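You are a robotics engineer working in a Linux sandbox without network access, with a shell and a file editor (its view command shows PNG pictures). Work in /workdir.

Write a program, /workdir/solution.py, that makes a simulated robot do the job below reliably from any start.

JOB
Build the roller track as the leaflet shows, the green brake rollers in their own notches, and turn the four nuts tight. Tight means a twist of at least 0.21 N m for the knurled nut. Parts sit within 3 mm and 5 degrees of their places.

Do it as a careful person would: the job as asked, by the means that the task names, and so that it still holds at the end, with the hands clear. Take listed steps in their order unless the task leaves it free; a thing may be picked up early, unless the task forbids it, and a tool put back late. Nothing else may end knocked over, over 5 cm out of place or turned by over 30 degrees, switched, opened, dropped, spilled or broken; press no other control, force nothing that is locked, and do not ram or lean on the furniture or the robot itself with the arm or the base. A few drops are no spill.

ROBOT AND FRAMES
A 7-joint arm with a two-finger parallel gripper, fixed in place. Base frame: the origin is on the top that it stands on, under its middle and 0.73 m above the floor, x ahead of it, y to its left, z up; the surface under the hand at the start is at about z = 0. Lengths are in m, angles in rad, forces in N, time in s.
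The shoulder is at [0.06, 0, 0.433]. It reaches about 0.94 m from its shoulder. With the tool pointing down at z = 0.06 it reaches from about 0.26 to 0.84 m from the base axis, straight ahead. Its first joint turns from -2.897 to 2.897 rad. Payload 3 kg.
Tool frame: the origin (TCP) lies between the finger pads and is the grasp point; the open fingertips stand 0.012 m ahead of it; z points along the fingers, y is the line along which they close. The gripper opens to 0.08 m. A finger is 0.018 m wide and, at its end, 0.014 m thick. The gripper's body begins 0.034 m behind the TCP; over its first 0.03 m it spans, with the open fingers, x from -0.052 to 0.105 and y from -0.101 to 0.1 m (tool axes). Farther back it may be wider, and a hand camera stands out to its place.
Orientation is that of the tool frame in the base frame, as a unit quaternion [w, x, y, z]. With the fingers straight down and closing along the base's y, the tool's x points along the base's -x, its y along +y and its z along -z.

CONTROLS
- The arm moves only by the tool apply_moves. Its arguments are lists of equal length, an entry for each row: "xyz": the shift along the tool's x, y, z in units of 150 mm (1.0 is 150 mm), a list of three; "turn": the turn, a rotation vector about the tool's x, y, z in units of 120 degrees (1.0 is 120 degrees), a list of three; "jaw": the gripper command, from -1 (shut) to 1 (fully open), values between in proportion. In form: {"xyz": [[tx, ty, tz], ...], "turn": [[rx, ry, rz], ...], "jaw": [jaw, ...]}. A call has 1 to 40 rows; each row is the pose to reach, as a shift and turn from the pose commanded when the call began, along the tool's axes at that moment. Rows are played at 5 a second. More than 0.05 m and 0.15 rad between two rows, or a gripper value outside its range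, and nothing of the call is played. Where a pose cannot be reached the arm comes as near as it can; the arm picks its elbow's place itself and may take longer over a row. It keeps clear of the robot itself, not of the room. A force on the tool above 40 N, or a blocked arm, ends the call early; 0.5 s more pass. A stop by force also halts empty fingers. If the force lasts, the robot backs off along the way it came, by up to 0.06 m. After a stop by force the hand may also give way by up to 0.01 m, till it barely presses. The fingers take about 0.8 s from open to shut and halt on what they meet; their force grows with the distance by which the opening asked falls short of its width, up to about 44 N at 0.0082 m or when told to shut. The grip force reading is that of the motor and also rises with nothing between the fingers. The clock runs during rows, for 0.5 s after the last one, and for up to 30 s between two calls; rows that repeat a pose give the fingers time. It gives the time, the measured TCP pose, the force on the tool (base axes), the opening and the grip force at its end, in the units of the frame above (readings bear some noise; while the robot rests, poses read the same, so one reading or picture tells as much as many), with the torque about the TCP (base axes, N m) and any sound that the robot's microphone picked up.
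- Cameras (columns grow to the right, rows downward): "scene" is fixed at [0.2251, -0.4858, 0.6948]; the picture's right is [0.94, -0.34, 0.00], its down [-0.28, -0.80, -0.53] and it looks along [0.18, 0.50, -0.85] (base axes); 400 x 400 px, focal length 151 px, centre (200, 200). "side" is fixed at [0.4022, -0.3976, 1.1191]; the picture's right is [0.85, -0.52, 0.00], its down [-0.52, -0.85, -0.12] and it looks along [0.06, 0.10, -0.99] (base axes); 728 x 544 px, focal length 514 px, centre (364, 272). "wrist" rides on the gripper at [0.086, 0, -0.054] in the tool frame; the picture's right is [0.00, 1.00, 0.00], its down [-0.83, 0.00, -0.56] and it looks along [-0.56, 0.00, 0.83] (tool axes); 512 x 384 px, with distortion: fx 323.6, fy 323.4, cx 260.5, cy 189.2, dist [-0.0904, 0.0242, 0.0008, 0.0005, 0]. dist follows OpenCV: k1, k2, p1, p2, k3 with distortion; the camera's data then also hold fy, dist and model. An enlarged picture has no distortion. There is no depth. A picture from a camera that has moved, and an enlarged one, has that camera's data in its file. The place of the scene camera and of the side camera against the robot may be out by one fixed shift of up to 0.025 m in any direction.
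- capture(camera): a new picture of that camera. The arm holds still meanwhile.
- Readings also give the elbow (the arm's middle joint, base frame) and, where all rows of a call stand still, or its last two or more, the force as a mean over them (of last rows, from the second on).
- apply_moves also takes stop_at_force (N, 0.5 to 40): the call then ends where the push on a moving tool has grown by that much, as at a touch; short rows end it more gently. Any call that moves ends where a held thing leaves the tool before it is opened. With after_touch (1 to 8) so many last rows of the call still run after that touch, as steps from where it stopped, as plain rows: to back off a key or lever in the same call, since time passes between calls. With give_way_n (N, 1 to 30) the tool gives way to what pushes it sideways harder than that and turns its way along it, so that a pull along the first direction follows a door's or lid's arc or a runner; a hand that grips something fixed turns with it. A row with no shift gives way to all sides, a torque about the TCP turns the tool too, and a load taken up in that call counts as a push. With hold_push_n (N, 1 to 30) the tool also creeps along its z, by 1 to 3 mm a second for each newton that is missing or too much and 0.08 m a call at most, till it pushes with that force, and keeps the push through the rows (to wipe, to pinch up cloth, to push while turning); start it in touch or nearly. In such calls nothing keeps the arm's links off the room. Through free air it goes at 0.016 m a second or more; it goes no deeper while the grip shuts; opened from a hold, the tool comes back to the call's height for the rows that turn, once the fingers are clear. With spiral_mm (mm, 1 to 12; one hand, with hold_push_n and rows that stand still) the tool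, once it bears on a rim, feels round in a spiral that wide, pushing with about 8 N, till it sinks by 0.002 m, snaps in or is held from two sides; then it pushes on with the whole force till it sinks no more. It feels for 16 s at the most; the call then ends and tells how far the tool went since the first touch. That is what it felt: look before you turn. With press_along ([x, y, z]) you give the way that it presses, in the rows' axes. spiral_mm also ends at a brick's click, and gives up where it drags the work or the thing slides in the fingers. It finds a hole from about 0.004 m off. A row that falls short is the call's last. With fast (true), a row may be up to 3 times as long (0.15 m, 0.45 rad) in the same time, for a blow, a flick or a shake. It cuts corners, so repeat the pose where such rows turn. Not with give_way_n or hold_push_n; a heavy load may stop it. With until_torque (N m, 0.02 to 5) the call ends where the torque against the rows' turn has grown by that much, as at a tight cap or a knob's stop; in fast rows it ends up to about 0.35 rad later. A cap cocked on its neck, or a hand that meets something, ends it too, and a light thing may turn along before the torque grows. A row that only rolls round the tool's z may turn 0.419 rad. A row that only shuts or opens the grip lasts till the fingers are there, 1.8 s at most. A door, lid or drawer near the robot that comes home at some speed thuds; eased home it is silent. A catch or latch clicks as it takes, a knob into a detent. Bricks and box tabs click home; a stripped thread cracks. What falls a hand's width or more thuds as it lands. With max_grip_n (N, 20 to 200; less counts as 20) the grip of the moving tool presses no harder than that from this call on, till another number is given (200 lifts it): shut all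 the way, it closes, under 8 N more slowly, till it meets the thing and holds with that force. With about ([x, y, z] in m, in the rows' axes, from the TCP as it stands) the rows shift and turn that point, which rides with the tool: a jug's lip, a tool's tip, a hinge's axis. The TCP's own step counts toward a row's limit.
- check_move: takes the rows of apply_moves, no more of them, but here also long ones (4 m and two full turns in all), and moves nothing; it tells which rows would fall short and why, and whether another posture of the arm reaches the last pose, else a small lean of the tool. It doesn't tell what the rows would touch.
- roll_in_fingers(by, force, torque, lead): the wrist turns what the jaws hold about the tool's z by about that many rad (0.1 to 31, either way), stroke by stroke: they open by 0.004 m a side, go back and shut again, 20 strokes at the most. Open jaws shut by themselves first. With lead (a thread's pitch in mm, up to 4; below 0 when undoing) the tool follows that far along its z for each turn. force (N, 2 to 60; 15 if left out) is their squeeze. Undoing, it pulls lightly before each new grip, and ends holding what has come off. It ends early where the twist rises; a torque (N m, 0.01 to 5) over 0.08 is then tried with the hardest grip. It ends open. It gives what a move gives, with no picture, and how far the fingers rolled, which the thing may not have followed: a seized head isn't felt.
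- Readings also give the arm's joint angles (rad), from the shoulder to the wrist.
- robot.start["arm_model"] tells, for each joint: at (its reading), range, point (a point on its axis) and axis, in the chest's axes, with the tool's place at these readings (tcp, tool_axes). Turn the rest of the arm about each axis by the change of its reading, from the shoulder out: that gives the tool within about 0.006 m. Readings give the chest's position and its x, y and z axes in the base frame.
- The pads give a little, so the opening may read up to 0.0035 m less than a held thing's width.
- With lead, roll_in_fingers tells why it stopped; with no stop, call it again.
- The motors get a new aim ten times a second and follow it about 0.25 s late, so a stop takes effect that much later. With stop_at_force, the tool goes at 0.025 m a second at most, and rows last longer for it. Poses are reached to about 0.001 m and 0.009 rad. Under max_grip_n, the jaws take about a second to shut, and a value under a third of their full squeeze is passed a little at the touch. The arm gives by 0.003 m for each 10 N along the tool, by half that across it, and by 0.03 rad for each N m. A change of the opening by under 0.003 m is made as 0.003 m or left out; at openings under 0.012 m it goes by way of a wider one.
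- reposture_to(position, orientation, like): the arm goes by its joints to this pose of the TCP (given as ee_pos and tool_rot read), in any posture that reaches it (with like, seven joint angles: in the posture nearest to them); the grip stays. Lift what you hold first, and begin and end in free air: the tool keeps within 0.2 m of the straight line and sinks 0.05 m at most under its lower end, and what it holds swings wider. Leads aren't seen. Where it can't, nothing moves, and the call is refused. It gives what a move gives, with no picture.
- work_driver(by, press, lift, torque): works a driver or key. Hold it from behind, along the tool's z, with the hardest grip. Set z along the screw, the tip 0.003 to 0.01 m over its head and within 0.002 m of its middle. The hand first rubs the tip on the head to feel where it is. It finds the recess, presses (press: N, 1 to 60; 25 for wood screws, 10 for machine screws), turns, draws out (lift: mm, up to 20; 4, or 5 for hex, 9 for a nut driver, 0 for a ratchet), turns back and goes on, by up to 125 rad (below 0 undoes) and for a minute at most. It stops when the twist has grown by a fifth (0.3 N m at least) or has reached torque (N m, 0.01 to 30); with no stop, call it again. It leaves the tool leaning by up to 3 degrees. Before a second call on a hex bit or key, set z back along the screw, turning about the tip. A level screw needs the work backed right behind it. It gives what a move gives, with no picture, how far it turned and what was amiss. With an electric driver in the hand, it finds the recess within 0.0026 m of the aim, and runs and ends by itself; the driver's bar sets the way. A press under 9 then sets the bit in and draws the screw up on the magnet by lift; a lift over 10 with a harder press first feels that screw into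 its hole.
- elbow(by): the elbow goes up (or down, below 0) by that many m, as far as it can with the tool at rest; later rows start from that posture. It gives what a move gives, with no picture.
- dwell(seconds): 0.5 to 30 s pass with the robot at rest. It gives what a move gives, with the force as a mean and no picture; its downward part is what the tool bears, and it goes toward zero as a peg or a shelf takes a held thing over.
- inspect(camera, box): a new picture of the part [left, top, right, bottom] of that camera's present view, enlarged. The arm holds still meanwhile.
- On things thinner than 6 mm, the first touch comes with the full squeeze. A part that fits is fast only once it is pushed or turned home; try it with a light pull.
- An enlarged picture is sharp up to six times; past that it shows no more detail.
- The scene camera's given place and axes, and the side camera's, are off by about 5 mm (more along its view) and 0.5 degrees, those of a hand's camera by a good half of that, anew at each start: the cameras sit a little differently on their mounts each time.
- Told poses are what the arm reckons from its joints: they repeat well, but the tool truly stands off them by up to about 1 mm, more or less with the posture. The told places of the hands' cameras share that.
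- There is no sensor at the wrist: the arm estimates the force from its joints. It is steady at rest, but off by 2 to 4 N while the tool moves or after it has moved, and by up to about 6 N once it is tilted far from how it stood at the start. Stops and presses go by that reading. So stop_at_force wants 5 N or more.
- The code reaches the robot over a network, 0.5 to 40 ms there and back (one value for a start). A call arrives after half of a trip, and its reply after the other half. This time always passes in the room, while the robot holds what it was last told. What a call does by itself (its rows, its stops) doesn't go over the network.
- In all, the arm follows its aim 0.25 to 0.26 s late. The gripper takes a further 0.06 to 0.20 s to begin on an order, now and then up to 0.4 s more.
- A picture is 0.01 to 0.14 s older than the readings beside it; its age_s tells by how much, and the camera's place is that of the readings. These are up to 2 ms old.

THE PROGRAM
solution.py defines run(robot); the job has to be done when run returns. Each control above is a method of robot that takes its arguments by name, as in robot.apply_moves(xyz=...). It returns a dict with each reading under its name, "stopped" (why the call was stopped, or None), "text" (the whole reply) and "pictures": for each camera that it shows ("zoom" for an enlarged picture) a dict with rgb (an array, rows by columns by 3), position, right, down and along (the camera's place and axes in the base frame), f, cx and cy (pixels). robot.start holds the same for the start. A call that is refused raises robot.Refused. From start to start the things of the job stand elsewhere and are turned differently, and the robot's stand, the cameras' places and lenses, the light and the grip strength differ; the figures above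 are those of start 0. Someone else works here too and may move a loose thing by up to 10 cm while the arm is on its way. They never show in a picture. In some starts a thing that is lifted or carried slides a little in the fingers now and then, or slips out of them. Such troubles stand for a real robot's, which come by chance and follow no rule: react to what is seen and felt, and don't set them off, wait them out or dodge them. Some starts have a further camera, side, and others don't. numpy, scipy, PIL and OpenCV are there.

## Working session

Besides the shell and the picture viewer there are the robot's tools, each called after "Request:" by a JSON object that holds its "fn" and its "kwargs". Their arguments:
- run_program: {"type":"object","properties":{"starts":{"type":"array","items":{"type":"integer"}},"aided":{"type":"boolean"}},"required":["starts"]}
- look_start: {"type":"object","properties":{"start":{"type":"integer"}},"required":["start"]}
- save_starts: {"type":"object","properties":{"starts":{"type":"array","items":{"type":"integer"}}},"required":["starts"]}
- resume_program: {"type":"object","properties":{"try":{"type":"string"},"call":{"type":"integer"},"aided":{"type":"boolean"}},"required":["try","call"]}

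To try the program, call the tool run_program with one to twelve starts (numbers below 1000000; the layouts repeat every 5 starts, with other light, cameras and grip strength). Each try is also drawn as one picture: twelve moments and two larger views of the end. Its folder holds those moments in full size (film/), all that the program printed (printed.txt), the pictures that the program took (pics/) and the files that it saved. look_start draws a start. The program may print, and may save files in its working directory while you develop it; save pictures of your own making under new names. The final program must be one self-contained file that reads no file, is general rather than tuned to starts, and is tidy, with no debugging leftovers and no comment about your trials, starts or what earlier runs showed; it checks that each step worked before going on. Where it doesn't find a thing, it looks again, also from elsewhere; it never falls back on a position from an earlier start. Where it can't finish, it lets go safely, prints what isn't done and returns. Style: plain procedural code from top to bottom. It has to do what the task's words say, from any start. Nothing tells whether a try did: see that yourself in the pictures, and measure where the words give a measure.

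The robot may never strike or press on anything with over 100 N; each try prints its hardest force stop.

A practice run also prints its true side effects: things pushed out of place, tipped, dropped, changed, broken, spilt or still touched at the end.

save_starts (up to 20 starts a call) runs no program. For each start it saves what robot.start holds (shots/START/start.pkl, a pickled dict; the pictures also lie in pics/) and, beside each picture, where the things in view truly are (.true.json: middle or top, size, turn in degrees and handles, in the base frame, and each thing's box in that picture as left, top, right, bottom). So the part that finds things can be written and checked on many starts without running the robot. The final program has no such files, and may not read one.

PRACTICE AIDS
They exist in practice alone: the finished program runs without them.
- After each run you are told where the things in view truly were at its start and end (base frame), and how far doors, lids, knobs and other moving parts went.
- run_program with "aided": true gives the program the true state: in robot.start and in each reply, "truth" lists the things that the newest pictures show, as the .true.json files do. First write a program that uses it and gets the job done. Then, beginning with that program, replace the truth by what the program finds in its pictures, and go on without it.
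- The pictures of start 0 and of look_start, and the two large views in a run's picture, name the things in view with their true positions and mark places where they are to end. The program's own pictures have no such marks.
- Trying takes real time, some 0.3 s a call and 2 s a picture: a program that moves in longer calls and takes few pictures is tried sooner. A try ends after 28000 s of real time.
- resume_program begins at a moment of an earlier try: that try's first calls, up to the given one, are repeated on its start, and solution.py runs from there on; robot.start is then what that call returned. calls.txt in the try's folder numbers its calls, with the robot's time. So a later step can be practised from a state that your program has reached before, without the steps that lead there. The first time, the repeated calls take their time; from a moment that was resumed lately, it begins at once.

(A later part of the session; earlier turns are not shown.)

Request:
{"fn": "run_program", "kwargs": {"starts": [55,56,57,58,59,60,61,62,63,64]}}

```text
start 55: the program ran to its end; ended at 1407 s after 965 calls; force stops 7, the hardest at 40 N; side effects: none; picture: runs/057_start55/film.png
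truly, at the start (base frame, m): steel roller middle [0.213, -0.208, 0.026], turned 0.0 degrees; steel roller middle [0.783, -0.208, 0.026], turned 0.0 degrees; steel roller middle [0.121, -0.208, 0.026], turned 0.0 degrees; green brake roller middle [0.829, -0.208, 0.026], turned 0.0 degrees; steel roller middle [0.737, -0.208, 0.026], turned 0.0 degrees; steel roller middle [0.075, -0.208, 0.026], turned 0.0 degrees; green brake roller middle [0.875, -0.208, 0.026], turned 0.0 degrees; steel roller middle [0.167, -0.208, 0.026], turned 0.0 degrees; end stop middle [-0.045, -0.25, 0.038], turned 0.0 degrees; guide rail middle [0.331, -0.405, 0.009], turned 6.0 degrees; guide rail middle [0.637, -0.343, 0.009], turned -1.0 degrees; knurled nut middle [-0.02, -0.379, 0.009], turned -91.0 degrees; knurled nut middle [0.08, -0.354, 0.009], turned -57.0 degrees; knurled nut middle [0.024, -0.289, 0.009], turned -117.0 degrees; knurled nut middle [0.006, -0.226, 0.009], turned -89.0 degrees
truly, at the end (base frame, m): steel roller middle [0.484, -0.206, 0.036], turned 0.0 degrees; steel roller middle [0.526, -0.203, 0.036], turned 0.0 degrees; steel roller middle [0.357, -0.206, 0.036], turned 0.0 degrees; green brake roller middle [0.568, -0.204, 0.036], turned 0.0 degrees; steel roller middle [0.61, -0.204, 0.036], turned 0.0 degrees; steel roller middle [0.315, -0.205, 0.036], turned 0.0 degrees; green brake roller middle [0.442, -0.204, 0.036], turned 0.0 degrees; steel roller middle [0.399, -0.205, 0.036], turned 0.0 degrees; end stop middle [0.639, -0.205, 0.048], turned 0.0 degrees; guide rail middle [0.474, -0.287, 0.054], turned 0.0 degrees; guide rail middle [0.474, -0.125, 0.054], turned 0.0 degrees; knurled nut middle [0.661, -0.286, 0.071], turned -104.0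 degrees; knurled nut middle [0.289, -0.286, 0.071], turned 152.0 degrees; knurled nut middle [0.289, -0.124, 0.071], turned -101.0 degrees; knurled nut middle [0.661, -0.124, 0.071], turned -31.0 degrees; track leaflet middle [0.439, 0.022, 0.133], turned -1.0 degrees
64 DROP green roller [0.6588, -0.206, 0.1124]
64 insert [91.8, 0.0, 36.0, 90.0, 0.0, 0.0]) -> False
73 search green roller, [659.0, -206.1, 107.7, 89.7, -> ([697.3, -269.3, 22.9, 71.7, 4
79 pick green roller, [697.3, -269.3, 22.9, 71.7,  -> False
88 search green roller, [697.3, -269.3, 22.9, 71.7,  -> ([705.2, -251.3, 20.0, 71.4, 1
370 DROP nut [0.129, -0.3371, 0.1065]
370 insert [-186.0, -81.0, 78.0, 0.0, 0.0, 0.0]) -> False
380 search nut, [128.9, -337.3, 99.3, 70.6, -0.0, 0.2 -> ([77.3, -401.8, 13.4, 7.1, 89.
393 pick nut, [77.3, -401.8, 13.4, 7.1, 89.3, 0.7], -> False
402 search nut, [77.3, -401.8, 13.4, 7.1, 89.3, 0.7]) -> ([76.7, -401.7, 13.6, 3.1, 88.
417 set_down  -> [338.0, -403.6, 11.4, 5.7, 21.
425 search nut, [338.0, -403.6, 11.4, 5.7, 21.9, 0.1] -> ([335.8, -403.4, 7.9, 180.0, -
433 DROP nut [0.3363, -0.4034, 0.0481]
435 pick nut, [335.8, -403.4, 7.9, 180.0, -0.7, -1. -> False
447 pick nut, [312.1, -404.0, 8.7, 90.1, 0.0, 0.0], -> False
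456 search nut, [312.1, -404.0, 8.7, 90.1, 0.0, 0.0]) -> ([314.0, -402.6, 13.6, 169.2, 
471 set_down  -> [265.8, -411.1, 12.5, 5.5, -34
480 search nut, [265.8, -411.1, 12.5, 5.5, -34.0, 0.4 -> ([271.7, -410.0, 9.0, 118.2, -
798 DROP nut [0.0029, -0.2293, 0.0549]
798 insert [186.0, 81.0, 78.0, 0.0, 0.0, 0.0]) -> False
808 search nut, [2.8, -229.3, 47.7, 35.1, 0.0, 0.2]) -> ([19.7, -245.6, 13.7, -13.9, 8
822 set_down  -> [335.7, -403.7, 12.5, 5.6, 30.
830 search nut, [335.7, -403.7, 12.5, 5.6, 30.7, 0.0] -> ([329.2, -404.0, 8.8, -0.0, -0
The track is built and its nuts are tight.
clock 1406.8 calls 965 views 120 real 2428 j5 (1.794, 414)

start 56: the program ran to its end; ended at 1205 s after 818 calls; force stops 1, the hardest at 40 N; side effects: none; picture: runs/057_start56/film.png
truly, at the start (base frame, m): steel roller middle [0.213, -0.208, 0.026], turned 0.0 degrees; steel roller middle [0.783, -0.208, 0.026], turned 0.0 degrees; steel roller middle [0.121, -0.208, 0.026], turned 0.0 degrees; green brake roller middle [0.829, -0.208, 0.026], turned 0.0 degrees; steel roller middle [0.737, -0.208, 0.026], turned 0.0 degrees; steel roller middle [0.075, -0.208, 0.026], turned 0.0 degrees; green brake roller middle [0.875, -0.208, 0.026], turned 0.0 degrees; steel roller middle [0.167, -0.208, 0.026], turned 0.0 degrees; end stop middle [-0.045, -0.25, 0.038], turned 0.0 degrees; guide rail middle [0.377, -0.415, 0.009], turned 1.0 degrees; guide rail middle [0.644, -0.357, 0.009], turned 5.0 degrees; knurled nut middle [0.155, -0.348, 0.009], turned -115.0 degrees; knurled nut middle [0.067, -0.37, 0.009], turned -63.0 degrees; knurled nut middle [0.021, -0.286, 0.009], turned -83.0 degrees; knurled nut middle [-0.002, -0.151, 0.009], turned -66.0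 degrees; track leaflet middle [0.419, 0.027, 0.133], turned -5.0 degrees
truly, at the end (base frame, m): steel roller middle [0.484, -0.204, 0.036], turned 0.0 degrees; steel roller middle [0.525, -0.206, 0.036], turned 0.0 degrees; steel roller middle [0.357, -0.205, 0.036], turned 0.0 degrees; green brake roller middle [0.567, -0.207, 0.036], turned 0.0 degrees; steel roller middle [0.61, -0.205, 0.036], turned 0.0 degrees; steel roller middle [0.315, -0.206, 0.036], turned 0.0 degrees; green brake roller middle [0.442, -0.207, 0.036], turned 0.0 degrees; steel roller middle [0.399, -0.204, 0.036], turned 0.0 degrees; end stop middle [0.639, -0.205, 0.048], turned 0.0 degrees; guide rail middle [0.475, -0.287, 0.054], turned 0.0 degrees; guide rail middle [0.475, -0.124, 0.054], turned 0.0 degrees; knurled nut middle [0.289, -0.286, 0.071], turned -129.0 degrees; knurled nut middle [0.289, -0.124, 0.071], turned -73.0 degrees; knurled nut middle [0.661, -0.286, 0.071], turned -77.0 degrees; knurled nut middle [0.661, -0.124, 0.071], turned -165.0 degrees; track leaflet middle [0.419, 0.028, 0.133], turned -5.0 degrees
110 feel_in steel roller, 0.04005) -> None
220 feel_in steel roller, 0.04063) -> None
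655 set_down  -> [380.9, -413.9, 9.0, 1.5, 0.0,
663 search nut, [380.9, -413.9, 9.0, 1.5, 0.0, -0.0]) -> ([380.9, -413.4, 8.9, 103.2, -
672 pick nut, [380.9, -413.4, 8.9, 103.2, -3.3, -0. -> False
681 search nut, [380.9, -413.4, 8.9, 103.2, -3.3, -0. -> ([352.3, -455.3, 8.7, 102.7, -
The track is built and its nuts are tight.
clock 1204.9 calls 818 views 84 real 2117 j5 (1.78, 233)

start 57: the program ran to its end; ended at 1239 s after 856 calls; force stops 0; side effects: none; picture: runs/057_start57/film.png
truly, at the start (base frame, m): steel roller middle [0.213, -0.208, 0.026], turned 0.0 degrees; steel roller middle [0.783, -0.208, 0.026], turned 0.0 degrees; steel roller middle [0.121, -0.208, 0.026], turned 0.0 degrees; green brake roller middle [0.829, -0.208, 0.026], turned 0.0 degrees; steel roller middle [0.737, -0.208, 0.026], turned 0.0 degrees; steel roller middle [0.075, -0.208, 0.026], turned 0.0 degrees; green brake roller middle [0.875, -0.208, 0.026], turned 0.0 degrees; steel roller middle [0.167, -0.208, 0.026], turned 0.0 degrees; end stop middle [-0.045, -0.25, 0.038], turned 0.0 degrees; guide rail middle [0.256, -0.392, 0.009], turned 13.0 degrees; guide rail middle [0.726, -0.342, 0.009], turned -2.0 degrees; knurled nut middle [0.018, -0.32, 0.009], turned -85.0 degrees; knurled nut middle [0.015, -0.374, 0.009], turned -110.0 degrees; knurled nut middle [0.015, -0.255, 0.009], turned -73.0 degrees; knurled nut middle [0.011, -0.156, 0.009], turned -111.0 degrees
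truly, at the end (base frame, m): steel roller middle [0.483, -0.203, 0.037], turned 0.0 degrees; steel roller middle [0.525, -0.205, 0.036], turned 0.0 degrees; steel roller middle [0.357, -0.206, 0.036], turned 0.0 degrees; green brake roller middle [0.567, -0.205, 0.036], turned 0.0 degrees; steel roller middle [0.61, -0.205, 0.036], turned 0.0 degrees; steel roller middle [0.315, -0.204, 0.036], turned 0.0 degrees; green brake roller middle [0.441, -0.205, 0.036], turned 0.0 degrees; steel roller middle [0.399, -0.204, 0.036], turned 0.0 degrees; end stop middle [0.639, -0.205, 0.048], turned 0.0 degrees; guide rail middle [0.476, -0.287, 0.054], turned 0.0 degrees; guide rail middle [0.476, -0.124, 0.054], turned 0.0 degrees; knurled nut middle [0.289, -0.124, 0.071], turned -95.0 degrees; knurled nut middle [0.289, -0.286, 0.071], turned -115.0 degrees; knurled nut middle [0.661, -0.286, 0.071], turned -62.0 degrees; knurled nut middle [0.661, -0.124, 0.071], turned 176.0 degrees; track leaflet middle [0.572, 0.057, 0.133], turned -5.0 degrees
71 feel_in green roller, 0.04058) -> None
205 feel_in green roller, 0.04041) -> None
713 set_down  -> [261.3, -389.0, 8.9, 13.3, -0.
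722 search nut, [261.3, -389.0, 8.9, 13.3, -0.1, -0.1 -> ([261.6, -388.2, 8.9, 0.0, 0.9
The track is built and its nuts are tight.
clock 1239.3 calls 856 views 78 real 2175 j5 (1.77, 238)

start 58: the program ran to its end; ended at 1223 s after 839 calls; force stops 0; side effects: none; picture: runs/057_start58/film.png
truly, at the start (base frame, m): steel roller middle [0.213, -0.208, 0.026], turned 0.0 degrees; steel roller middle [0.783, -0.208, 0.026], turned 0.0 degrees; steel roller middle [0.121, -0.208, 0.026], turned 0.0 degrees; green brake roller middle [0.829, -0.208, 0.026], turned 0.0 degrees; steel roller middle [0.737, -0.208, 0.026], turned 0.0 degrees; steel roller middle [0.075, -0.208, 0.026], turned 0.0 degrees; green brake roller middle [0.875, -0.208, 0.026], turned 0.0 degrees; steel roller middle [0.167, -0.208, 0.026], turned 0.0 degrees; end stop middle [-0.045, -0.25, 0.038], turned 0.0 degrees; guide rail middle [0.254, -0.381, 0.009], turned 9.0 degrees; guide rail middle [0.689, -0.389, 0.009], turned 13.0 degrees; knurled nut middle [0.02, -0.406, 0.009], turned -85.0 degrees; knurled nut middle [-0.005, -0.29, 0.009], turned -92.0 degrees; knurled nut middle [0.023, -0.207, 0.009], turned -111.0 degrees; knurled nut middle [0.009, -0.142, 0.009], turned -52.0 degrees
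truly, at the end (base frame, m): steel roller middle [0.484, -0.206, 0.036], turned 0.0 degrees; steel roller middle [0.526, -0.207, 0.036], turned 0.0 degrees; steel roller middle [0.358, -0.205, 0.036], turned 0.0 degrees; green brake roller middle [0.568, -0.207, 0.036], turned 0.0 degrees; steel roller middle [0.61, -0.205, 0.036], turned 0.0 degrees; steel roller middle [0.315, -0.206, 0.036], turned 0.0 degrees; green brake roller middle [0.442, -0.206, 0.036], turned 0.0 degrees; steel roller middle [0.399, -0.207, 0.036], turned 0.0 degrees; end stop middle [0.639, -0.204, 0.048], turned 0.0 degrees; guide rail middle [0.475, -0.286, 0.054], turned 0.0 degrees; guide rail middle [0.474, -0.124, 0.054], turned 0.0 degrees; knurled nut middle [0.289, -0.286, 0.071], turned -100.0 degrees; knurled nut middle [0.289, -0.124, 0.071], turned -98.0 degrees; knurled nut middle [0.661, -0.286, 0.071], turned -145.0 degrees; knurled nut middle [0.661, -0.124, 0.071], turned 35.0 degrees; track leaflet middle [0.399, 0.074, 0.133], turned 8.0 degrees
281 feel_in end stop, 0.07462) -> None
445 pick nut, [-4.3, -290.0, 8.7, 90.4, 0.0, 0.0],  -> False
454 search nut, [-4.3, -290.0, 8.7, 90.4, 0.0, 0.0]) -> ([40.5, -324.8, 8.5, 66.0, -2.
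696 set_down  -> [568.9, -416.6, 9.0, 13.3, 0.1
704 search nut, [568.9, -416.6, 9.0, 13.3, 0.1, 0.0]) -> ([567.3, -416.9, 9.3, -0.0, -0
The track is built and its nuts are tight.
clock 1222.9 calls 839 views 82 real 2042 j5 (1.091, 421)

start 59: the program ran to its end; ended at 1147 s after 773 calls; force stops 3, the hardest at 40 N; side effects: none; picture: runs/057_start59/film.png
truly, at the start (base frame, m): steel roller middle [0.213, -0.208, 0.026], turned 0.0 degrees; steel roller middle [0.783, -0.208, 0.026], turned 0.0 degrees; steel roller middle [0.121, -0.208, 0.026], turned 0.0 degrees; green brake roller middle [0.829, -0.208, 0.026], turned 0.0 degrees; steel roller middle [0.737, -0.208, 0.026], turned 0.0 degrees; steel roller middle [0.075, -0.208, 0.026], turned 0.0 degrees; green brake roller middle [0.875, -0.208, 0.026], turned 0.0 degrees; steel roller middle [0.167, -0.208, 0.026], turned 0.0 degrees; end stop middle [-0.045, -0.25, 0.038], turned 0.0 degrees; guide rail middle [0.321, -0.403, 0.009], turned 2.0 degrees; guide rail middle [0.726, -0.335, 0.009], turned 4.0 degrees; knurled nut middle [0.011, -0.324, 0.009], turned -121.0 degrees; knurled nut middle [0.101, -0.341, 0.009], turned -99.0 degrees; knurled nut middle [0.024, -0.266, 0.009], turned -79.0 degrees; knurled nut middle [0.008, -0.17, 0.009], turned -89.0 degrees
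truly, at the end (base frame, m): steel roller middle [0.484, -0.205, 0.036], turned 0.0 degrees; steel roller middle [0.61, -0.207, 0.036], turned 0.0 degrees; steel roller middle [0.357, -0.207, 0.037], turned 0.0 degrees; green brake roller middle [0.568, -0.207, 0.036], turned 0.0 degrees; steel roller middle [0.525, -0.204, 0.036], turned 0.0 degrees; steel roller middle [0.316, -0.205, 0.036], turned 0.0 degrees; green brake roller middle [0.441, -0.207, 0.036], turned 0.0 degrees; steel roller middle [0.399, -0.203, 0.036], turned 0.0 degrees; end stop middle [0.639, -0.205, 0.048], turned 0.0 degrees; guide rail middle [0.475, -0.287, 0.054], turned 0.0 degrees; guide rail middle [0.475, -0.125, 0.054], turned 0.0 degrees; knurled nut middle [0.289, -0.124, 0.071], turned -131.0 degrees; knurled nut middle [0.289, -0.286, 0.071], turned -104.0 degrees; knurled nut middle [0.661, -0.286, 0.071], turned -61.0 degrees; knurled nut middle [0.661, -0.124, 0.071], turned -171.0 degrees; track leaflet middle [0.53, 0.041, 0.133], turned -9.0 degrees
631 set_down  -> [264.1, -405.8, 8.7, 2.4, 0.1,
639 search nut, [264.1, -405.8, 8.7, 2.4, 0.1, -0.0]) -> ([264.8, -405.5, 8.3, 0.0, 0.6
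The track is built and its nuts are tight.
clock 1146.6 calls 773 views 79 real 1953 j5 (1.772, 216)

start 60: the program ran to its end; ended at 809 s after 1226 calls; force stops 0; side effects: none; picture: runs/057_start60/film.png
truly, at the start (base frame, m): steel roller middle [0.213, -0.208, 0.026], turned 0.0 degrees; steel roller middle [0.783, -0.208, 0.026], turned 0.0 degrees; steel roller middle [0.121, -0.208, 0.026], turned 0.0 degrees; green brake roller middle [0.829, -0.208, 0.026], turned 0.0 degrees; steel roller middle [0.737, -0.208, 0.026], turned 0.0 degrees; steel roller middle [0.075, -0.208, 0.026], turned 0.0 degrees; green brake roller middle [0.875, -0.208, 0.026], turned 0.0 degrees; steel roller middle [0.167, -0.208, 0.026], turned 0.0 degrees; end stop middle [-0.045, -0.25, 0.038], turned 0.0 degrees; guide rail middle [0.331, -0.405, 0.009], turned 6.0 degrees; guide rail middle [0.637, -0.343, 0.009], turned -1.0 degrees; knurled nut middle [-0.02, -0.379, 0.009], turned -91.0 degrees; knurled nut middle [0.08, -0.354, 0.009], turned -57.0 degrees; knurled nut middle [0.024, -0.289, 0.009], turned -117.0 degrees; knurled nut middle [0.006, -0.226, 0.009], turned -89.0 degrees; track leaflet middle [0.439, 0.022, 0.133], turned -1.0 degrees
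truly, at the end (base frame, m): steel roller middle [0.609, -0.205, 0.036], turned 0.0 degrees; steel roller middle [0.315, -0.205, 0.036], turned 0.0 degrees; steel roller middle [0.483, -0.204, 0.036], turned 0.0 degrees; green brake roller middle [0.567, -0.205, 0.036], turned 0.0 degrees; steel roller middle [0.357, -0.205, 0.036], turned 0.0 degrees; steel roller middle [0.399, -0.205, 0.036], turned 0.0 degrees; green brake roller middle [0.875, -0.208, 0.026], turned 0.0 degrees; steel roller middle [0.525, -0.205, 0.037], turned 0.0 degrees; end stop middle [0.639, -0.206, 0.048], turned 0.0 degrees; guide rail middle [0.331, -0.405, 0.009], turned 6.0 degrees; guide rail middle [0.637, -0.343, 0.009], turned -1.0 degrees; knurled nut middle [-0.02, -0.379, 0.009], turned -91.0 degrees; knurled nut middle [0.08, -0.354, 0.009], turned -57.0 degrees; knurled nut middle [0.024, -0.289, 0.009], turned -117.0 degrees; knurled nut middle [0.006, -0.226, 0.009], turned -89.0 degrees; track leaflet middle [0.439, 0.022, 0.133], turned -1.0 degrees
193 pick green roller, [875.6, -206.1, 25.1, 89.9,  -> False
202 search green roller, [875.6, -206.1, 25.1, 89.9,  -> ([875.0, -207.9, 25.9, 90.3, -
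265 pick green roller, [875.0, -207.9, 25.9, 90.3,  -> False
274 search green roller, [875.0, -207.9, 25.9, 90.3,  -> ([874.7, -208.1, 26.1, 90.1, -
339 pick green roller, [874.7, -208.1, 26.1, 90.1,  -> False
348 search green roller, [874.7, -208.1, 26.1, 90.1,  -> ([875.4, -207.6, 24.9, 90.4, -
430 pick green roller, [875.4, -207.6, 24.9, 90.4,  -> False
512 pick green roller, [874.9, -206.2, 25.5, 89.9,  -> False
521 search green roller, [874.9, -206.2, 25.5, 89.9,  -> ([874.9, -208.0, 26.0, 90.2, -
584 pick green roller, [874.9, -208.0, 26.0, 90.2,  -> False
593 search green roller, [874.9, -208.0, 26.0, 90.2,  -> ([875.5, -207.3, 24.8, 90.3, -
675 pick green roller, [875.5, -207.3, 24.8, 90.3,  -> False
684 search green roller, [875.5, -207.3, 24.8, 90.3,  -> ([874.8, -208.1, 26.2, 90.2, -
748 pick green roller, [874.8, -208.1, 26.2, 90.2,  -> False
830 pick green roller, [875.1, -205.7, 25.0, 89.9,  -> False
839 search green roller, [875.1, -205.7, 25.0, 89.9,  -> ([875.2, -207.7, 24.7, 90.4, -
922 pick green roller, [875.2, -207.7, 24.7, 90.4,  -> False
931 search green roller, [875.2, -207.7, 24.7, 90.4,  -> ([874.8, -208.2, 26.3, 90.2, -
995 pick green roller, [874.8, -208.2, 26.3, 90.2,  -> False
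1004 search green roller, [874.8, -208.2, 26.3, 90.2,  -> ([874.2, -208.9, 27.4, 89.9, -
1067 pick green roller, [874.2, -208.9, 27.4, 89.9,  -> False
1067 install green roller, [-33.8, 0.0, 36.0, 90.0, 0.0 -> False
1117 search steel roller, [474.7, -204.7, 0.0, -0.0, 0 -> ([736.5, -208.2, 26.0, 90.1, -
1166 search steel roller, [474.7, -204.7, 0.0, -0.0, 0 -> ([783.2, -209.5, 27.5, 90.1, 0
1194 DROP end stop [-0.0439, -0.249, 0.096]
1196 pick end stop, [-45.2, -249.2, 37.7, 90.0, -0.0 -> False
1206 search end stop, [-45.2, -249.2, 37.7, 90.0, -0.0 -> ([-45.5, -247.6, 37.9, 90.0, -
Not done: green roller, rail, rail, nut, nut, nut, nut
clock 809.2 calls 1226 views 129 real 2025 j5 (0.843, 93)

start 61: the program ran to its end; ended at 1227 s after 842 calls; force stops 0; side effects: none; picture: runs/057_start61/film.png
truly, at the start (base frame, m): steel roller middle [0.213, -0.208, 0.026], turned 0.0 degrees; steel roller middle [0.783, -0.208, 0.026], turned 0.0 degrees; steel roller middle [0.121, -0.208, 0.026], turned 0.0 degrees; green brake roller middle [0.829, -0.208, 0.026], turned 0.0 degrees; steel roller middle [0.737, -0.208, 0.026], turned 0.0 degrees; steel roller middle [0.075, -0.208, 0.026], turned 0.0 degrees; green brake roller middle [0.875, -0.208, 0.026], turned 0.0 degrees; steel roller middle [0.167, -0.208, 0.026], turned 0.0 degrees; end stop middle [-0.045, -0.25, 0.038], turned 0.0 degrees; guide rail middle [0.377, -0.415, 0.009], turned 1.0 degrees; guide rail middle [0.644, -0.357, 0.009], turned 5.0 degrees; knurled nut middle [0.155, -0.348, 0.009], turned -115.0 degrees; knurled nut middle [0.067, -0.37, 0.009], turned -63.0 degrees; knurled nut middle [0.021, -0.286, 0.009], turned -83.0 degrees; knurled nut middle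 [-0.002, -0.151, 0.009], turned -66.0 degrees; track leaflet middle [0.419, 0.027, 0.133], turned -5.0 degrees
truly, at the end (base frame, m): steel roller middle [0.484, -0.205, 0.036], turned 0.0 degrees; steel roller middle [0.525, -0.205, 0.036], turned 0.0 degrees; steel roller middle [0.358, -0.207, 0.036], turned 0.0 degrees; green brake roller middle [0.568, -0.205, 0.036], turned 0.0 degrees; steel roller middle [0.609, -0.205, 0.036], turned 0.0 degrees; steel roller middle [0.315, -0.205, 0.036], turned 0.0 degrees; green brake roller middle [0.441, -0.205, 0.036], turned 0.0 degrees; steel roller middle [0.399, -0.204, 0.036], turned 0.0 degrees; end stop middle [0.639, -0.206, 0.048], turned 0.0 degrees; guide rail middle [0.476, -0.287, 0.054], turned 0.0 degrees; guide rail middle [0.475, -0.124, 0.054], turned 0.0 degrees; knurled nut middle [0.289, -0.286, 0.071], turned -123.0 degrees; knurled nut middle [0.289, -0.124, 0.071], turned -69.0 degrees; knurled nut middle [0.661, -0.286, 0.071], turned -63.0 degrees; knurled nut middle [0.661, -0.124, 0.071], turned -165.0 degrees; track leaflet middle [0.419, 0.028, 0.133], turned -5.0 degrees
82 DROP steel roller [0.7828, -0.209, 0.068]
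82 insert [50.0, 0.0, 36.0, 90.0, 0.0, 0.0]) -> False
91 search steel roller, [782.8, -209.6, 63.9, 90.0,  -> ([783.6, -209.3, 25.8, 90.0, -
701 set_down  -> [381.4, -415.6, 8.9, 1.5, -0.3
709 search nut, [381.4, -415.6, 8.9, 1.5, -0.3, -0.0] -> ([381.5, -416.0, 9.4, 97.2, -0
The track is built and its nuts are tight.
clock 1226.7 calls 842 views 82 real 2105 j5 (1.763, 251)

start 62: the program ran to its end; ended at 1254 s after 852 calls; force stops 0; side effects: none; picture: runs/057_start62/film.png
truly, at the start (base frame, m): steel roller middle [0.213, -0.208, 0.026], turned 0.0 degrees; steel roller middle [0.783, -0.208, 0.026], turned 0.0 degrees; steel roller middle [0.121, -0.208, 0.026], turned 0.0 degrees; green brake roller middle [0.829, -0.208, 0.026], turned 0.0 degrees; steel roller middle [0.737, -0.208, 0.026], turned 0.0 degrees; steel roller middle [0.075, -0.208, 0.026], turned 0.0 degrees; green brake roller middle [0.875, -0.208, 0.026], turned 0.0 degrees; steel roller middle [0.167, -0.208, 0.026], turned 0.0 degrees; end stop middle [-0.045, -0.25, 0.038], turned 0.0 degrees; guide rail middle [0.256, -0.392, 0.009], turned 13.0 degrees; guide rail middle [0.726, -0.342, 0.009], turned -2.0 degrees; knurled nut middle [0.018, -0.32, 0.009], turned -85.0 degrees; knurled nut middle [0.015, -0.374, 0.009], turned -110.0 degrees; knurled nut middle [0.015, -0.255, 0.009], turned -73.0 degrees; knurled nut middle [0.011, -0.156, 0.009], turned -111.0 degrees; track leaflet middle [0.572, 0.057, 0.133], turned -5.0 degrees
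truly, at the end (base frame, m): steel roller middle [0.483, -0.205, 0.037], turned 0.0 degrees; steel roller middle [0.525, -0.204, 0.036], turned 0.0 degrees; steel roller middle [0.357, -0.204, 0.036], turned 0.0 degrees; green brake roller middle [0.567, -0.205, 0.036], turned 0.0 degrees; steel roller middle [0.609, -0.205, 0.037], turned 0.0 degrees; steel roller middle [0.315, -0.204, 0.036], turned 0.0 degrees; green brake roller middle [0.441, -0.205, 0.036], turned 0.0 degrees; steel roller middle [0.399, -0.205, 0.036], turned 0.0 degrees; end stop middle [0.639, -0.205, 0.048], turned 0.0 degrees; guide rail middle [0.475, -0.286, 0.054], turned 0.0 degrees; guide rail middle [0.475, -0.124, 0.054], turned 0.0 degrees; knurled nut middle [0.289, -0.124, 0.071], turned -99.0 degrees; knurled nut middle [0.289, -0.286, 0.071], turned -125.0 degrees; knurled nut middle [0.661, -0.286, 0.071], turned -79.0 degrees; knurled nut middle [0.661, -0.124, 0.071], turned 163.0 degrees; track leaflet middle [0.572, 0.057, 0.133], turned -5.0 degrees
325 DROP rail [0.3159, -0.3636, 0.1128]
325 insert [0.0, -81.0, 54.0, 0.0, 0.0, 0.0]) -> False
334 search rail, [316.1, -363.5, 104.2, 9.4, 0.1, 0.1 -> ([272.8, -445.1, 10.5, 12.8, -
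349 set_down  -> [257.3, -391.2, 8.7, 13.7, -0.
363 search rail, [257.3, -391.2, 8.7, 13.7, -0.1, -0. -> ([255.4, -382.4, 10.0, 13.7, -
708 set_down  -> [261.3, -390.0, 11.3, 13.2, -0
717 search nut, [261.3, -390.0, 11.3, 13.2, -0.2, -0. -> ([260.7, -389.1, 8.4, 0.0, 0.9
The track is built and its nuts are tight.
clock 1253.6 calls 852 views 89 real 2084 j5 (1.761, 237)

start 63: the program ran to its end; ended at 1171 s after 801 calls; force stops 0; side effects: none; picture: runs/057_start63/film.png
truly, at the start (base frame, m): steel roller middle [0.213, -0.208, 0.026], turned 0.0 degrees; steel roller middle [0.783, -0.208, 0.026], turned 0.0 degrees; steel roller middle [0.121, -0.208, 0.026], turned 0.0 degrees; green brake roller middle [0.829, -0.208, 0.026], turned 0.0 degrees; steel roller middle [0.737, -0.208, 0.026], turned 0.0 degrees; steel roller middle [0.075, -0.208, 0.026], turned 0.0 degrees; green brake roller middle [0.875, -0.208, 0.026], turned 0.0 degrees; steel roller middle [0.167, -0.208, 0.026], turned 0.0 degrees; end stop middle [-0.045, -0.25, 0.038], turned 0.0 degrees; guide rail middle [0.254, -0.381, 0.009], turned 9.0 degrees; guide rail middle [0.689, -0.389, 0.009], turned 13.0 degrees; knurled nut middle [0.02, -0.406, 0.009], turned -85.0 degrees; knurled nut middle [-0.005, -0.29, 0.009], turned -92.0 degrees; knurled nut middle [0.023, -0.207, 0.009], turned -111.0 degrees; knurled nut middle [0.009, -0.142, 0.009], turned -52.0 degrees; track leaflet middle [0.399, 0.074, 0.133], turned 8.0 degrees
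truly, at the end (base frame, m): steel roller middle [0.483, -0.205, 0.037], turned 0.0 degrees; steel roller middle [0.61, -0.204, 0.036], turned 0.0 degrees; steel roller middle [0.358, -0.206, 0.036], turned 0.0 degrees; green brake roller middle [0.567, -0.205, 0.036], turned 0.0 degrees; steel roller middle [0.525, -0.205, 0.036], turned 0.0 degrees; steel roller middle [0.315, -0.204, 0.036], turned 0.0 degrees; green brake roller middle [0.441, -0.204, 0.036], turned 0.0 degrees; steel roller middle [0.399, -0.204, 0.036], turned 0.0 degrees; end stop middle [0.639, -0.205, 0.048], turned 0.0 degrees; guide rail middle [0.476, -0.286, 0.054], turned 0.0 degrees; guide rail middle [0.476, -0.124, 0.054], turned 0.0 degrees; knurled nut middle [0.289, -0.286, 0.071], turned -100.0 degrees; knurled nut middle [0.289, -0.124, 0.071], turned -65.0 degrees; knurled nut middle [0.661, -0.286, 0.071], turned -149.0 degrees; knurled nut middle [0.661, -0.124, 0.071], turned 15.0 degrees; track leaflet middle [0.399, 0.074, 0.133], turned 8.0 degrees
654 set_down  -> [191.2, -390.6, 8.8, 9.1, -0.2
662 search nut, [191.2, -390.6, 8.8, 9.1, -0.2, -0.2] -> ([191.3, -389.9, 8.7, 0.0, 1.0
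The track is built and its nuts are tight.
clock 1171.3 calls 801 views 80 real 1971 j5 (1.765, 234)

start 64: the program ran to its end; ended at 1173 s after 813 calls; force stops 1, the hardest at 40 N; side effects: none; picture: runs/057_start64/film.png
truly, at the start (base frame, m): steel roller middle [0.213, -0.208, 0.026], turned 0.0 degrees; steel roller middle [0.783, -0.208, 0.026], turned 0.0 degrees; steel roller middle [0.121, -0.208, 0.026], turned 0.0 degrees; green brake roller middle [0.829, -0.208, 0.026], turned 0.0 degrees; steel roller middle [0.737, -0.208, 0.026], turned 0.0 degrees; steel roller middle [0.075, -0.208, 0.026], turned 0.0 degrees; green brake roller middle [0.875, -0.208, 0.026], turned 0.0 degrees; steel roller middle [0.167, -0.208, 0.026], turned 0.0 degrees; end stop middle [-0.045, -0.25, 0.038], turned 0.0 degrees; guide rail middle [0.321, -0.403, 0.009], turned 2.0 degrees; guide rail middle [0.726, -0.335, 0.009], turned 4.0 degrees; knurled nut middle [0.011, -0.324, 0.009], turned -121.0 degrees; knurled nut middle [0.101, -0.341, 0.009], turned -99.0 degrees; knurled nut middle [0.024, -0.266, 0.009], turned -79.0 degrees; knurled nut middle [0.008, -0.17, 0.009], turned -89.0 degrees
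truly, at the end (base frame, m): steel roller middle [0.483, -0.207, 0.037], turned 0.0 degrees; steel roller middle [0.525, -0.204, 0.036], turned 0.0 degrees; steel roller middle [0.358, -0.205, 0.036], turned 0.0 degrees; green brake roller middle [0.567, -0.204, 0.036], turned 0.0 degrees; steel roller middle [0.61, -0.204, 0.036], turned 0.0 degrees; steel roller middle [0.315, -0.204, 0.036], turned 0.0 degrees; green brake roller middle [0.442, -0.205, 0.036], turned 0.0 degrees; steel roller middle [0.4, -0.204, 0.036], turned 0.0 degrees; end stop middle [0.639, -0.205, 0.048], turned 0.0 degrees; guide rail middle [0.474, -0.286, 0.054], turned 0.0 degrees; guide rail middle [0.475, -0.124, 0.054], turned 0.0 degrees; knurled nut middle [0.289, -0.124, 0.071], turned -122.0 degrees; knurled nut middle [0.289, -0.286, 0.071], turned -101.0 degrees; knurled nut middle [0.661, -0.286, 0.071], turned -48.0 degrees; knurled nut middle [0.661, -0.124, 0.071], turned -165.0 degrees; track leaflet middle [0.53, 0.041, 0.133], turned -9.0 degrees
419 DROP nut [0.3052, -0.1446, 0.1047]
419 insert [-186.0, 81.0, 78.0, 0.0, 0.0, 0.0]) -> False
429 search nut, [305.2, -144.7, 98.1, 88.7, 0.3, 0.3] -> ([194.6, -190.4, 14.5, 89.6, 2
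669 set_down  -> [264.5, -403.3, 8.4, 2.4, -0.1
678 search nut, [264.5, -403.3, 8.4, 2.4, -0.1, -0.0] -> ([264.1, -402.8, 8.7, 0.0, 0.7
The track is built and its nuts are tight.
clock 1173.5 calls 813 views 83 real 1937 j5 (1.307, 389)
```

```bash
cd /workdir; ./lg 057_start60 105 265 260 | grep -v "view " | awk '/check/{n++; if(n%9!=1) next} {print}' | cut -c1-260 | head -70
```

```text
[ 105 154.2] . apply 1 [483.2,-205.3,39.9,89.8,0.4,-0.1] w 0.03 F [-1.3,-0.1,0.5] M 0.03 G 0.2
[ 106 155.2] . apply 2 [483.0,-205.3,69.4,89.9,0.5,-0.0] w 0.03 F [0.1,-0.2,1.5] M -0.09 G 0.1
[ 107 156.3] . apply 1 [482.9,-205.0,69.6,89.8,0.0,0.0] w 0.0799 F [0.2,1.1,1.1] M -0.11 G 0.1
[ 107 156.3] sits_right (,steel roller,[8.1,0.0,36.0,90.0,0.0,0.0])
[ 108 156.3] fit ((view29),steel roller,[482.8,-204.7,36.0,90.0,0.0,0.0]) -> ([483.1,-204.6,37.0,90.0,-0.2,-0.0],0.9155)
[ 108 156.3] <- sits_right True
[ 108 156.3] <- install True
[ 108 156.3] install (,green roller,[-33.8,0.0,36.0,90.0,0.0,0.0])
[ 108 156.3] locate (,green roller,[874.9,-208.6,26.5,90.0,-0.3,-0.0])
[ 109 159.7] . apply 13 [817.5,-221.3,151.9,89.8,-0.2,0.0] w 0.0799 F [-0.5,-0.7,-0.3] M 0.03 G 0.1 q [-0.4,1.2,0.2,0.9,-0.2,1.1,-1.8] 
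[ 110 159.7] stock (view30,(green roller)) green [876,-206,25,90]
[ 110 159.7] <- locate ([875.6,-206.1,25.1,89.9,0.0,-0.0],(view30))
[ 110 159.7] pick (,green roller,[875.6,-206.1,25.1,89.9,0.0,-0.0],(view30))
[ 111 159.7] check 7 would fall short: row 6,7 (row 6: the arm is stretched; short by 0.051 m and 0.0 rad; no clear posture reaches the last pose from here)
[ 120 159.7] check 28 would fall short: row 27,28 (row 27: the arm is stretched; short by 0.078 m and 0.0 rad; no clear posture reaches the last pose from here)
[ 129 159.7] check 7 would fall short: row 6,7 (row 6: the arm is stretched; short by 0.057 m and 0.0 rad; no clear posture reaches the last pose from here)
[ 138 159.7] check 28 would fall short: row 27,28 (row 27: the arm is stretched; short by 0.004 m and 0.0 rad; no clear posture reaches the last pose from here)
[ 147 159.7] check 28 would fall short: row 27,28 (row 27: the arm is stretched; short by 0.058 m and 0.0 rad; no clear posture reaches the last pose from here)
[ 156 159.7] check 28 would fall short: row 25,26,27,28 (row 25: the arm is stretched; short by 0.003 m and 3.91 rad; no clear posture reaches the last pose from here)
[ 165 159.7] check 28 would fall short: row 27,28 (row 27: the arm is stretched; short by 0.142 m and 0.0 rad; no clear posture reaches the last pose from here)
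[ 174 159.7] check 28 would fall short: row 28 (row 28: the arm is stretched; short by 0.009 m and 0.0 rad; no clear posture reaches the last pose from here)
[ 183 159.7] handiest [873.8,-206.1,28.7,89.9,0.0,-26.4] 0.03
[ 184 166.0] . apply 7 [857.8,-206.4,60.5,89.8,0.2,-26.1] w 0.0799 F [-0.4,0.2,2.2] M -0.13 G 0.1 q [-0.4,1.4,0.2,1.0,-0.2,0.4,-1.8] 
[ 185 166.8] . elbow 0 {'by': 0.1} [857.6,-206.5,60.3,89.8,0.2,-26.1] w 0.0799 F [-0.4,0.2,2.2] M -0.13 G 0.0 q [-0.4,1.4,0.2,1.0,-0.2,0.4,-1.8] 
[ 186 166.8] fit ((view31),green roller,[875.6,-206.1,26.0,89.9,0.0,0.0]) -> ([874.6,-208.5,26.0,90.0,0.0,0.0],0.8969)
[ 187 168.3] . apply 1 [857.6,-206.5,60.3,89.8,0.2,-26.1] w 0.0304 F [-0.5,0.3,2.2] M -0.12 G 0.0
[ 188 169.0] . apply 1 [860.1,-208.6,56.4,89.8,0.2,-26.7] w 0.0304 F [0.9,1.3,0.7] M 0.05 G 0.0
[ 189 169.8] . apply 1 [858.6,-208.4,55.6,90.2,-0.3,-26.2] w 0.0304 F [-0.8,1.1,0.0] M -0.15 G 0.1
[ 190 170.5] . apply 1 [860.0,-208.0,57.2,90.0,0.2,-26.3] w 0.0304 F [-0.6,-0.1,-1.0] M -0.1 G 0.1
[ 191 171.2] . apply 1 [860.1,-208.8,56.2,90.0,0.2,-26.3] w 0.0304 F [-0.9,-0.4,-0.4] M 0.04 G 0.0
[ 192 173.0] . apply 8 s9 [865.6,-208.5,42.2,90.1,0.1,-26.1] w 0.0304 F [1.0,1.8,1.1] M -0.14 G 0.0 q [-0.4,1.5,0.3,0.8,-0.2,0.4,-1.9] stopped in row 6: TOUCH
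[ 193 173.9] . apply 1 [850.7,-208.6,73.8,90.1,0.3,-26.4] w 0.0304 F [-2.0,0.3,-0.9] M -0.14 G 0.1
[ 193 173.9] <- pick False
[ 194 175.0] . apply 1 [850.7,-208.6,73.8,90.0,0.2,-26.3] w 0.0799 F [-2.2,0.1,-1.1] M -0.09 G 0.0
[ 194 175.0] search (,green roller,[875.6,-206.1,25.1,89.9,0.0,-0.0])
[ 195 177.2] . apply 8 [795.0,-291.4,281.0,90.0,-0.1,0.1] w 0.0799 F [-0.6,0.8,-1.3] M 0.07 G 0.1 q [-0.5,1.0,0.2,0.9,-0.2,1.3,-1.9] 
[ 196 177.2] detect_astray ((view32),green roller,[875.6,-206.1,36.0,0.0,0.0,0.0],1.5,0.35)
[ 196 177.2] <- detect_astray ([875.8,-208.8,23.9,91.9,-7.1,0.1])
[ 196 177.2] examine (,green roller,[875.8,-208.8,23.9,91.9,-7.1,0.1])
[ 197 180.7] . apply 7 [818.6,-210.3,149.6,91.8,-0.1,0.2] w 0.0799 F [1.2,-0.8,0.0] M -0.13 G 0.0 q [-0.4,1.2,0.2,0.9,-0.2,1.1,-1.8] 
[ 199 182.0] . apply 3 [813.2,-229.4,150.2,91.8,-0.2,-0.2] w 0.0799 F [-0.5,0.5,0.3] M -0.08 G 0.1
[ 201 183.2] . apply 3 [805.6,-251.5,149.8,91.8,0.3,-0.2] w 0.0799 F [2.0,2.2,0.4] M -0.01 G 0.1
[ 202 183.2] detect_astray ((view33,view34,view35),green roller,[875.8,-208.8,23.9,91.9,-7.1,0.1],0.0905,0.45)
[ 202 183.2] <- detect_astray ([875.0,-207.9,25.9,90.3,-1.1,0.3])
[ 202 183.2] <- examine ([875.0,-207.9,25.9,90.3,-1.1,0.3],(view33,view34,view35))
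[ 202 183.2] <- search ([875.0,-207.9,25.9,90.3,-1.1,0.3],(view33,view34,view35))
[ 202 183.2] pick (,green roller,[875.0,-207.9,25.9,90.3,-1.1,0.3],(view33,view34,view35))
[ 203 183.2] check 7 would fall short: row 6,7 (row 6: the arm is stretched; short by 0.054 m and 0.0 rad; no clear posture reaches the last pose from here)
[ 212 183.2] check 28 would fall short: row 25,26,27,28 (row 25: joint 2,7 at its end (1 is at the shoulder); short by 0.001 m and 0.995 rad; no clear posture reaches the last pose from here)
[ 221 183.2] check 7 would fall short: row 6,7 (row 6: the arm is stretched; short by 0.047 m and 0.0 rad; no clear posture reaches the last pose from here)
[ 230 183.2] check 28 would fall short: row 25,26,27,28 (row 25: the arm is stretched; short by 0.005 m and 5.114 rad; no clear posture reaches the last pose from here)
[ 239 183.2] check 28 would fall short: row 25,26,27,28 (row 25: joint 7 at its end (1 is at the shoulder); short by 0.001 m and 0.995 rad; no clear posture reaches the last pose from here)
[ 248 183.2] check 28 would fall short: row 25,26,27,28 (row 25: joint 2,7 at its end (1 is at the shoulder); short by 0.001 m and 0.995 rad; no clear posture reaches the last pose from here)
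[ 257 183.2] check 8 would fall short: row 7,8 (row 7: the arm is stretched; short by 0.165 m and 0.0 rad; no clear posture reaches the last pose from here)
[ 258 183.2] handiest [873.2,-208.0,29.5,90.3,-1.1,-26.1] 0.033
[ 259 193.4] . apply 7 [858.6,-208.1,60.9,90.6,-1.2,-25.8] w 0.0799 F [0.6,0.1,0.7] M 0.11 G 0.1 q [-0.4,1.4,0.3,1.0,-0.2,0.4,-1.9] 
[ 260 194.2] . elbow 0 {'by': 0.1} [858.2,-208.1,60.5,90.6,-1.2,-25.8] w 0.0799 F [0.9,0.0,0.8] M 0.02 G 0.2 q [-0.4,1.4,0.3,1.0,-0.2,0.4,-1.9] 
[ 261 194.2] fit ((view36),green roller,[875.0,-207.9,26.0,90.3,0.0,0.0]) -> ([874.8,-208.5,26.0,90.0,0.0,0.0],0.8618)
[ 262 195.7] . apply 1 [858.2,-208.1,60.5,90.6,-1.2,-25.8] w 0.033 F [1.0,0.0,1.1] M 0.02 G 0.2
[ 263 196.4] . apply 1 [860.1,-208.4,57.1,90.1,-0.2,-26.4] w 0.033 F [-0.2,1.4,0.0] M -0.1 G 0.1
[ 264 198.1] . apply 8 s9 [865.9,-208.8,42.7,89.6,0.1,-26.1] w 0.033 F [-0.3,-0.6,0.0] M 0.07 G 0.1 q [-0.4,1.5,0.3,0.8,-0.2,0.4,-1.8] stopped in row 6: TOUCH
[ 265 199.0] . apply 1 [850.9,-209.3,73.7,89.7,0.2,-26.4] w 0.033 F [-1.1,1.2,0.3] M -0.2 G 0.1
[ 265 199.0] <- pick False
```

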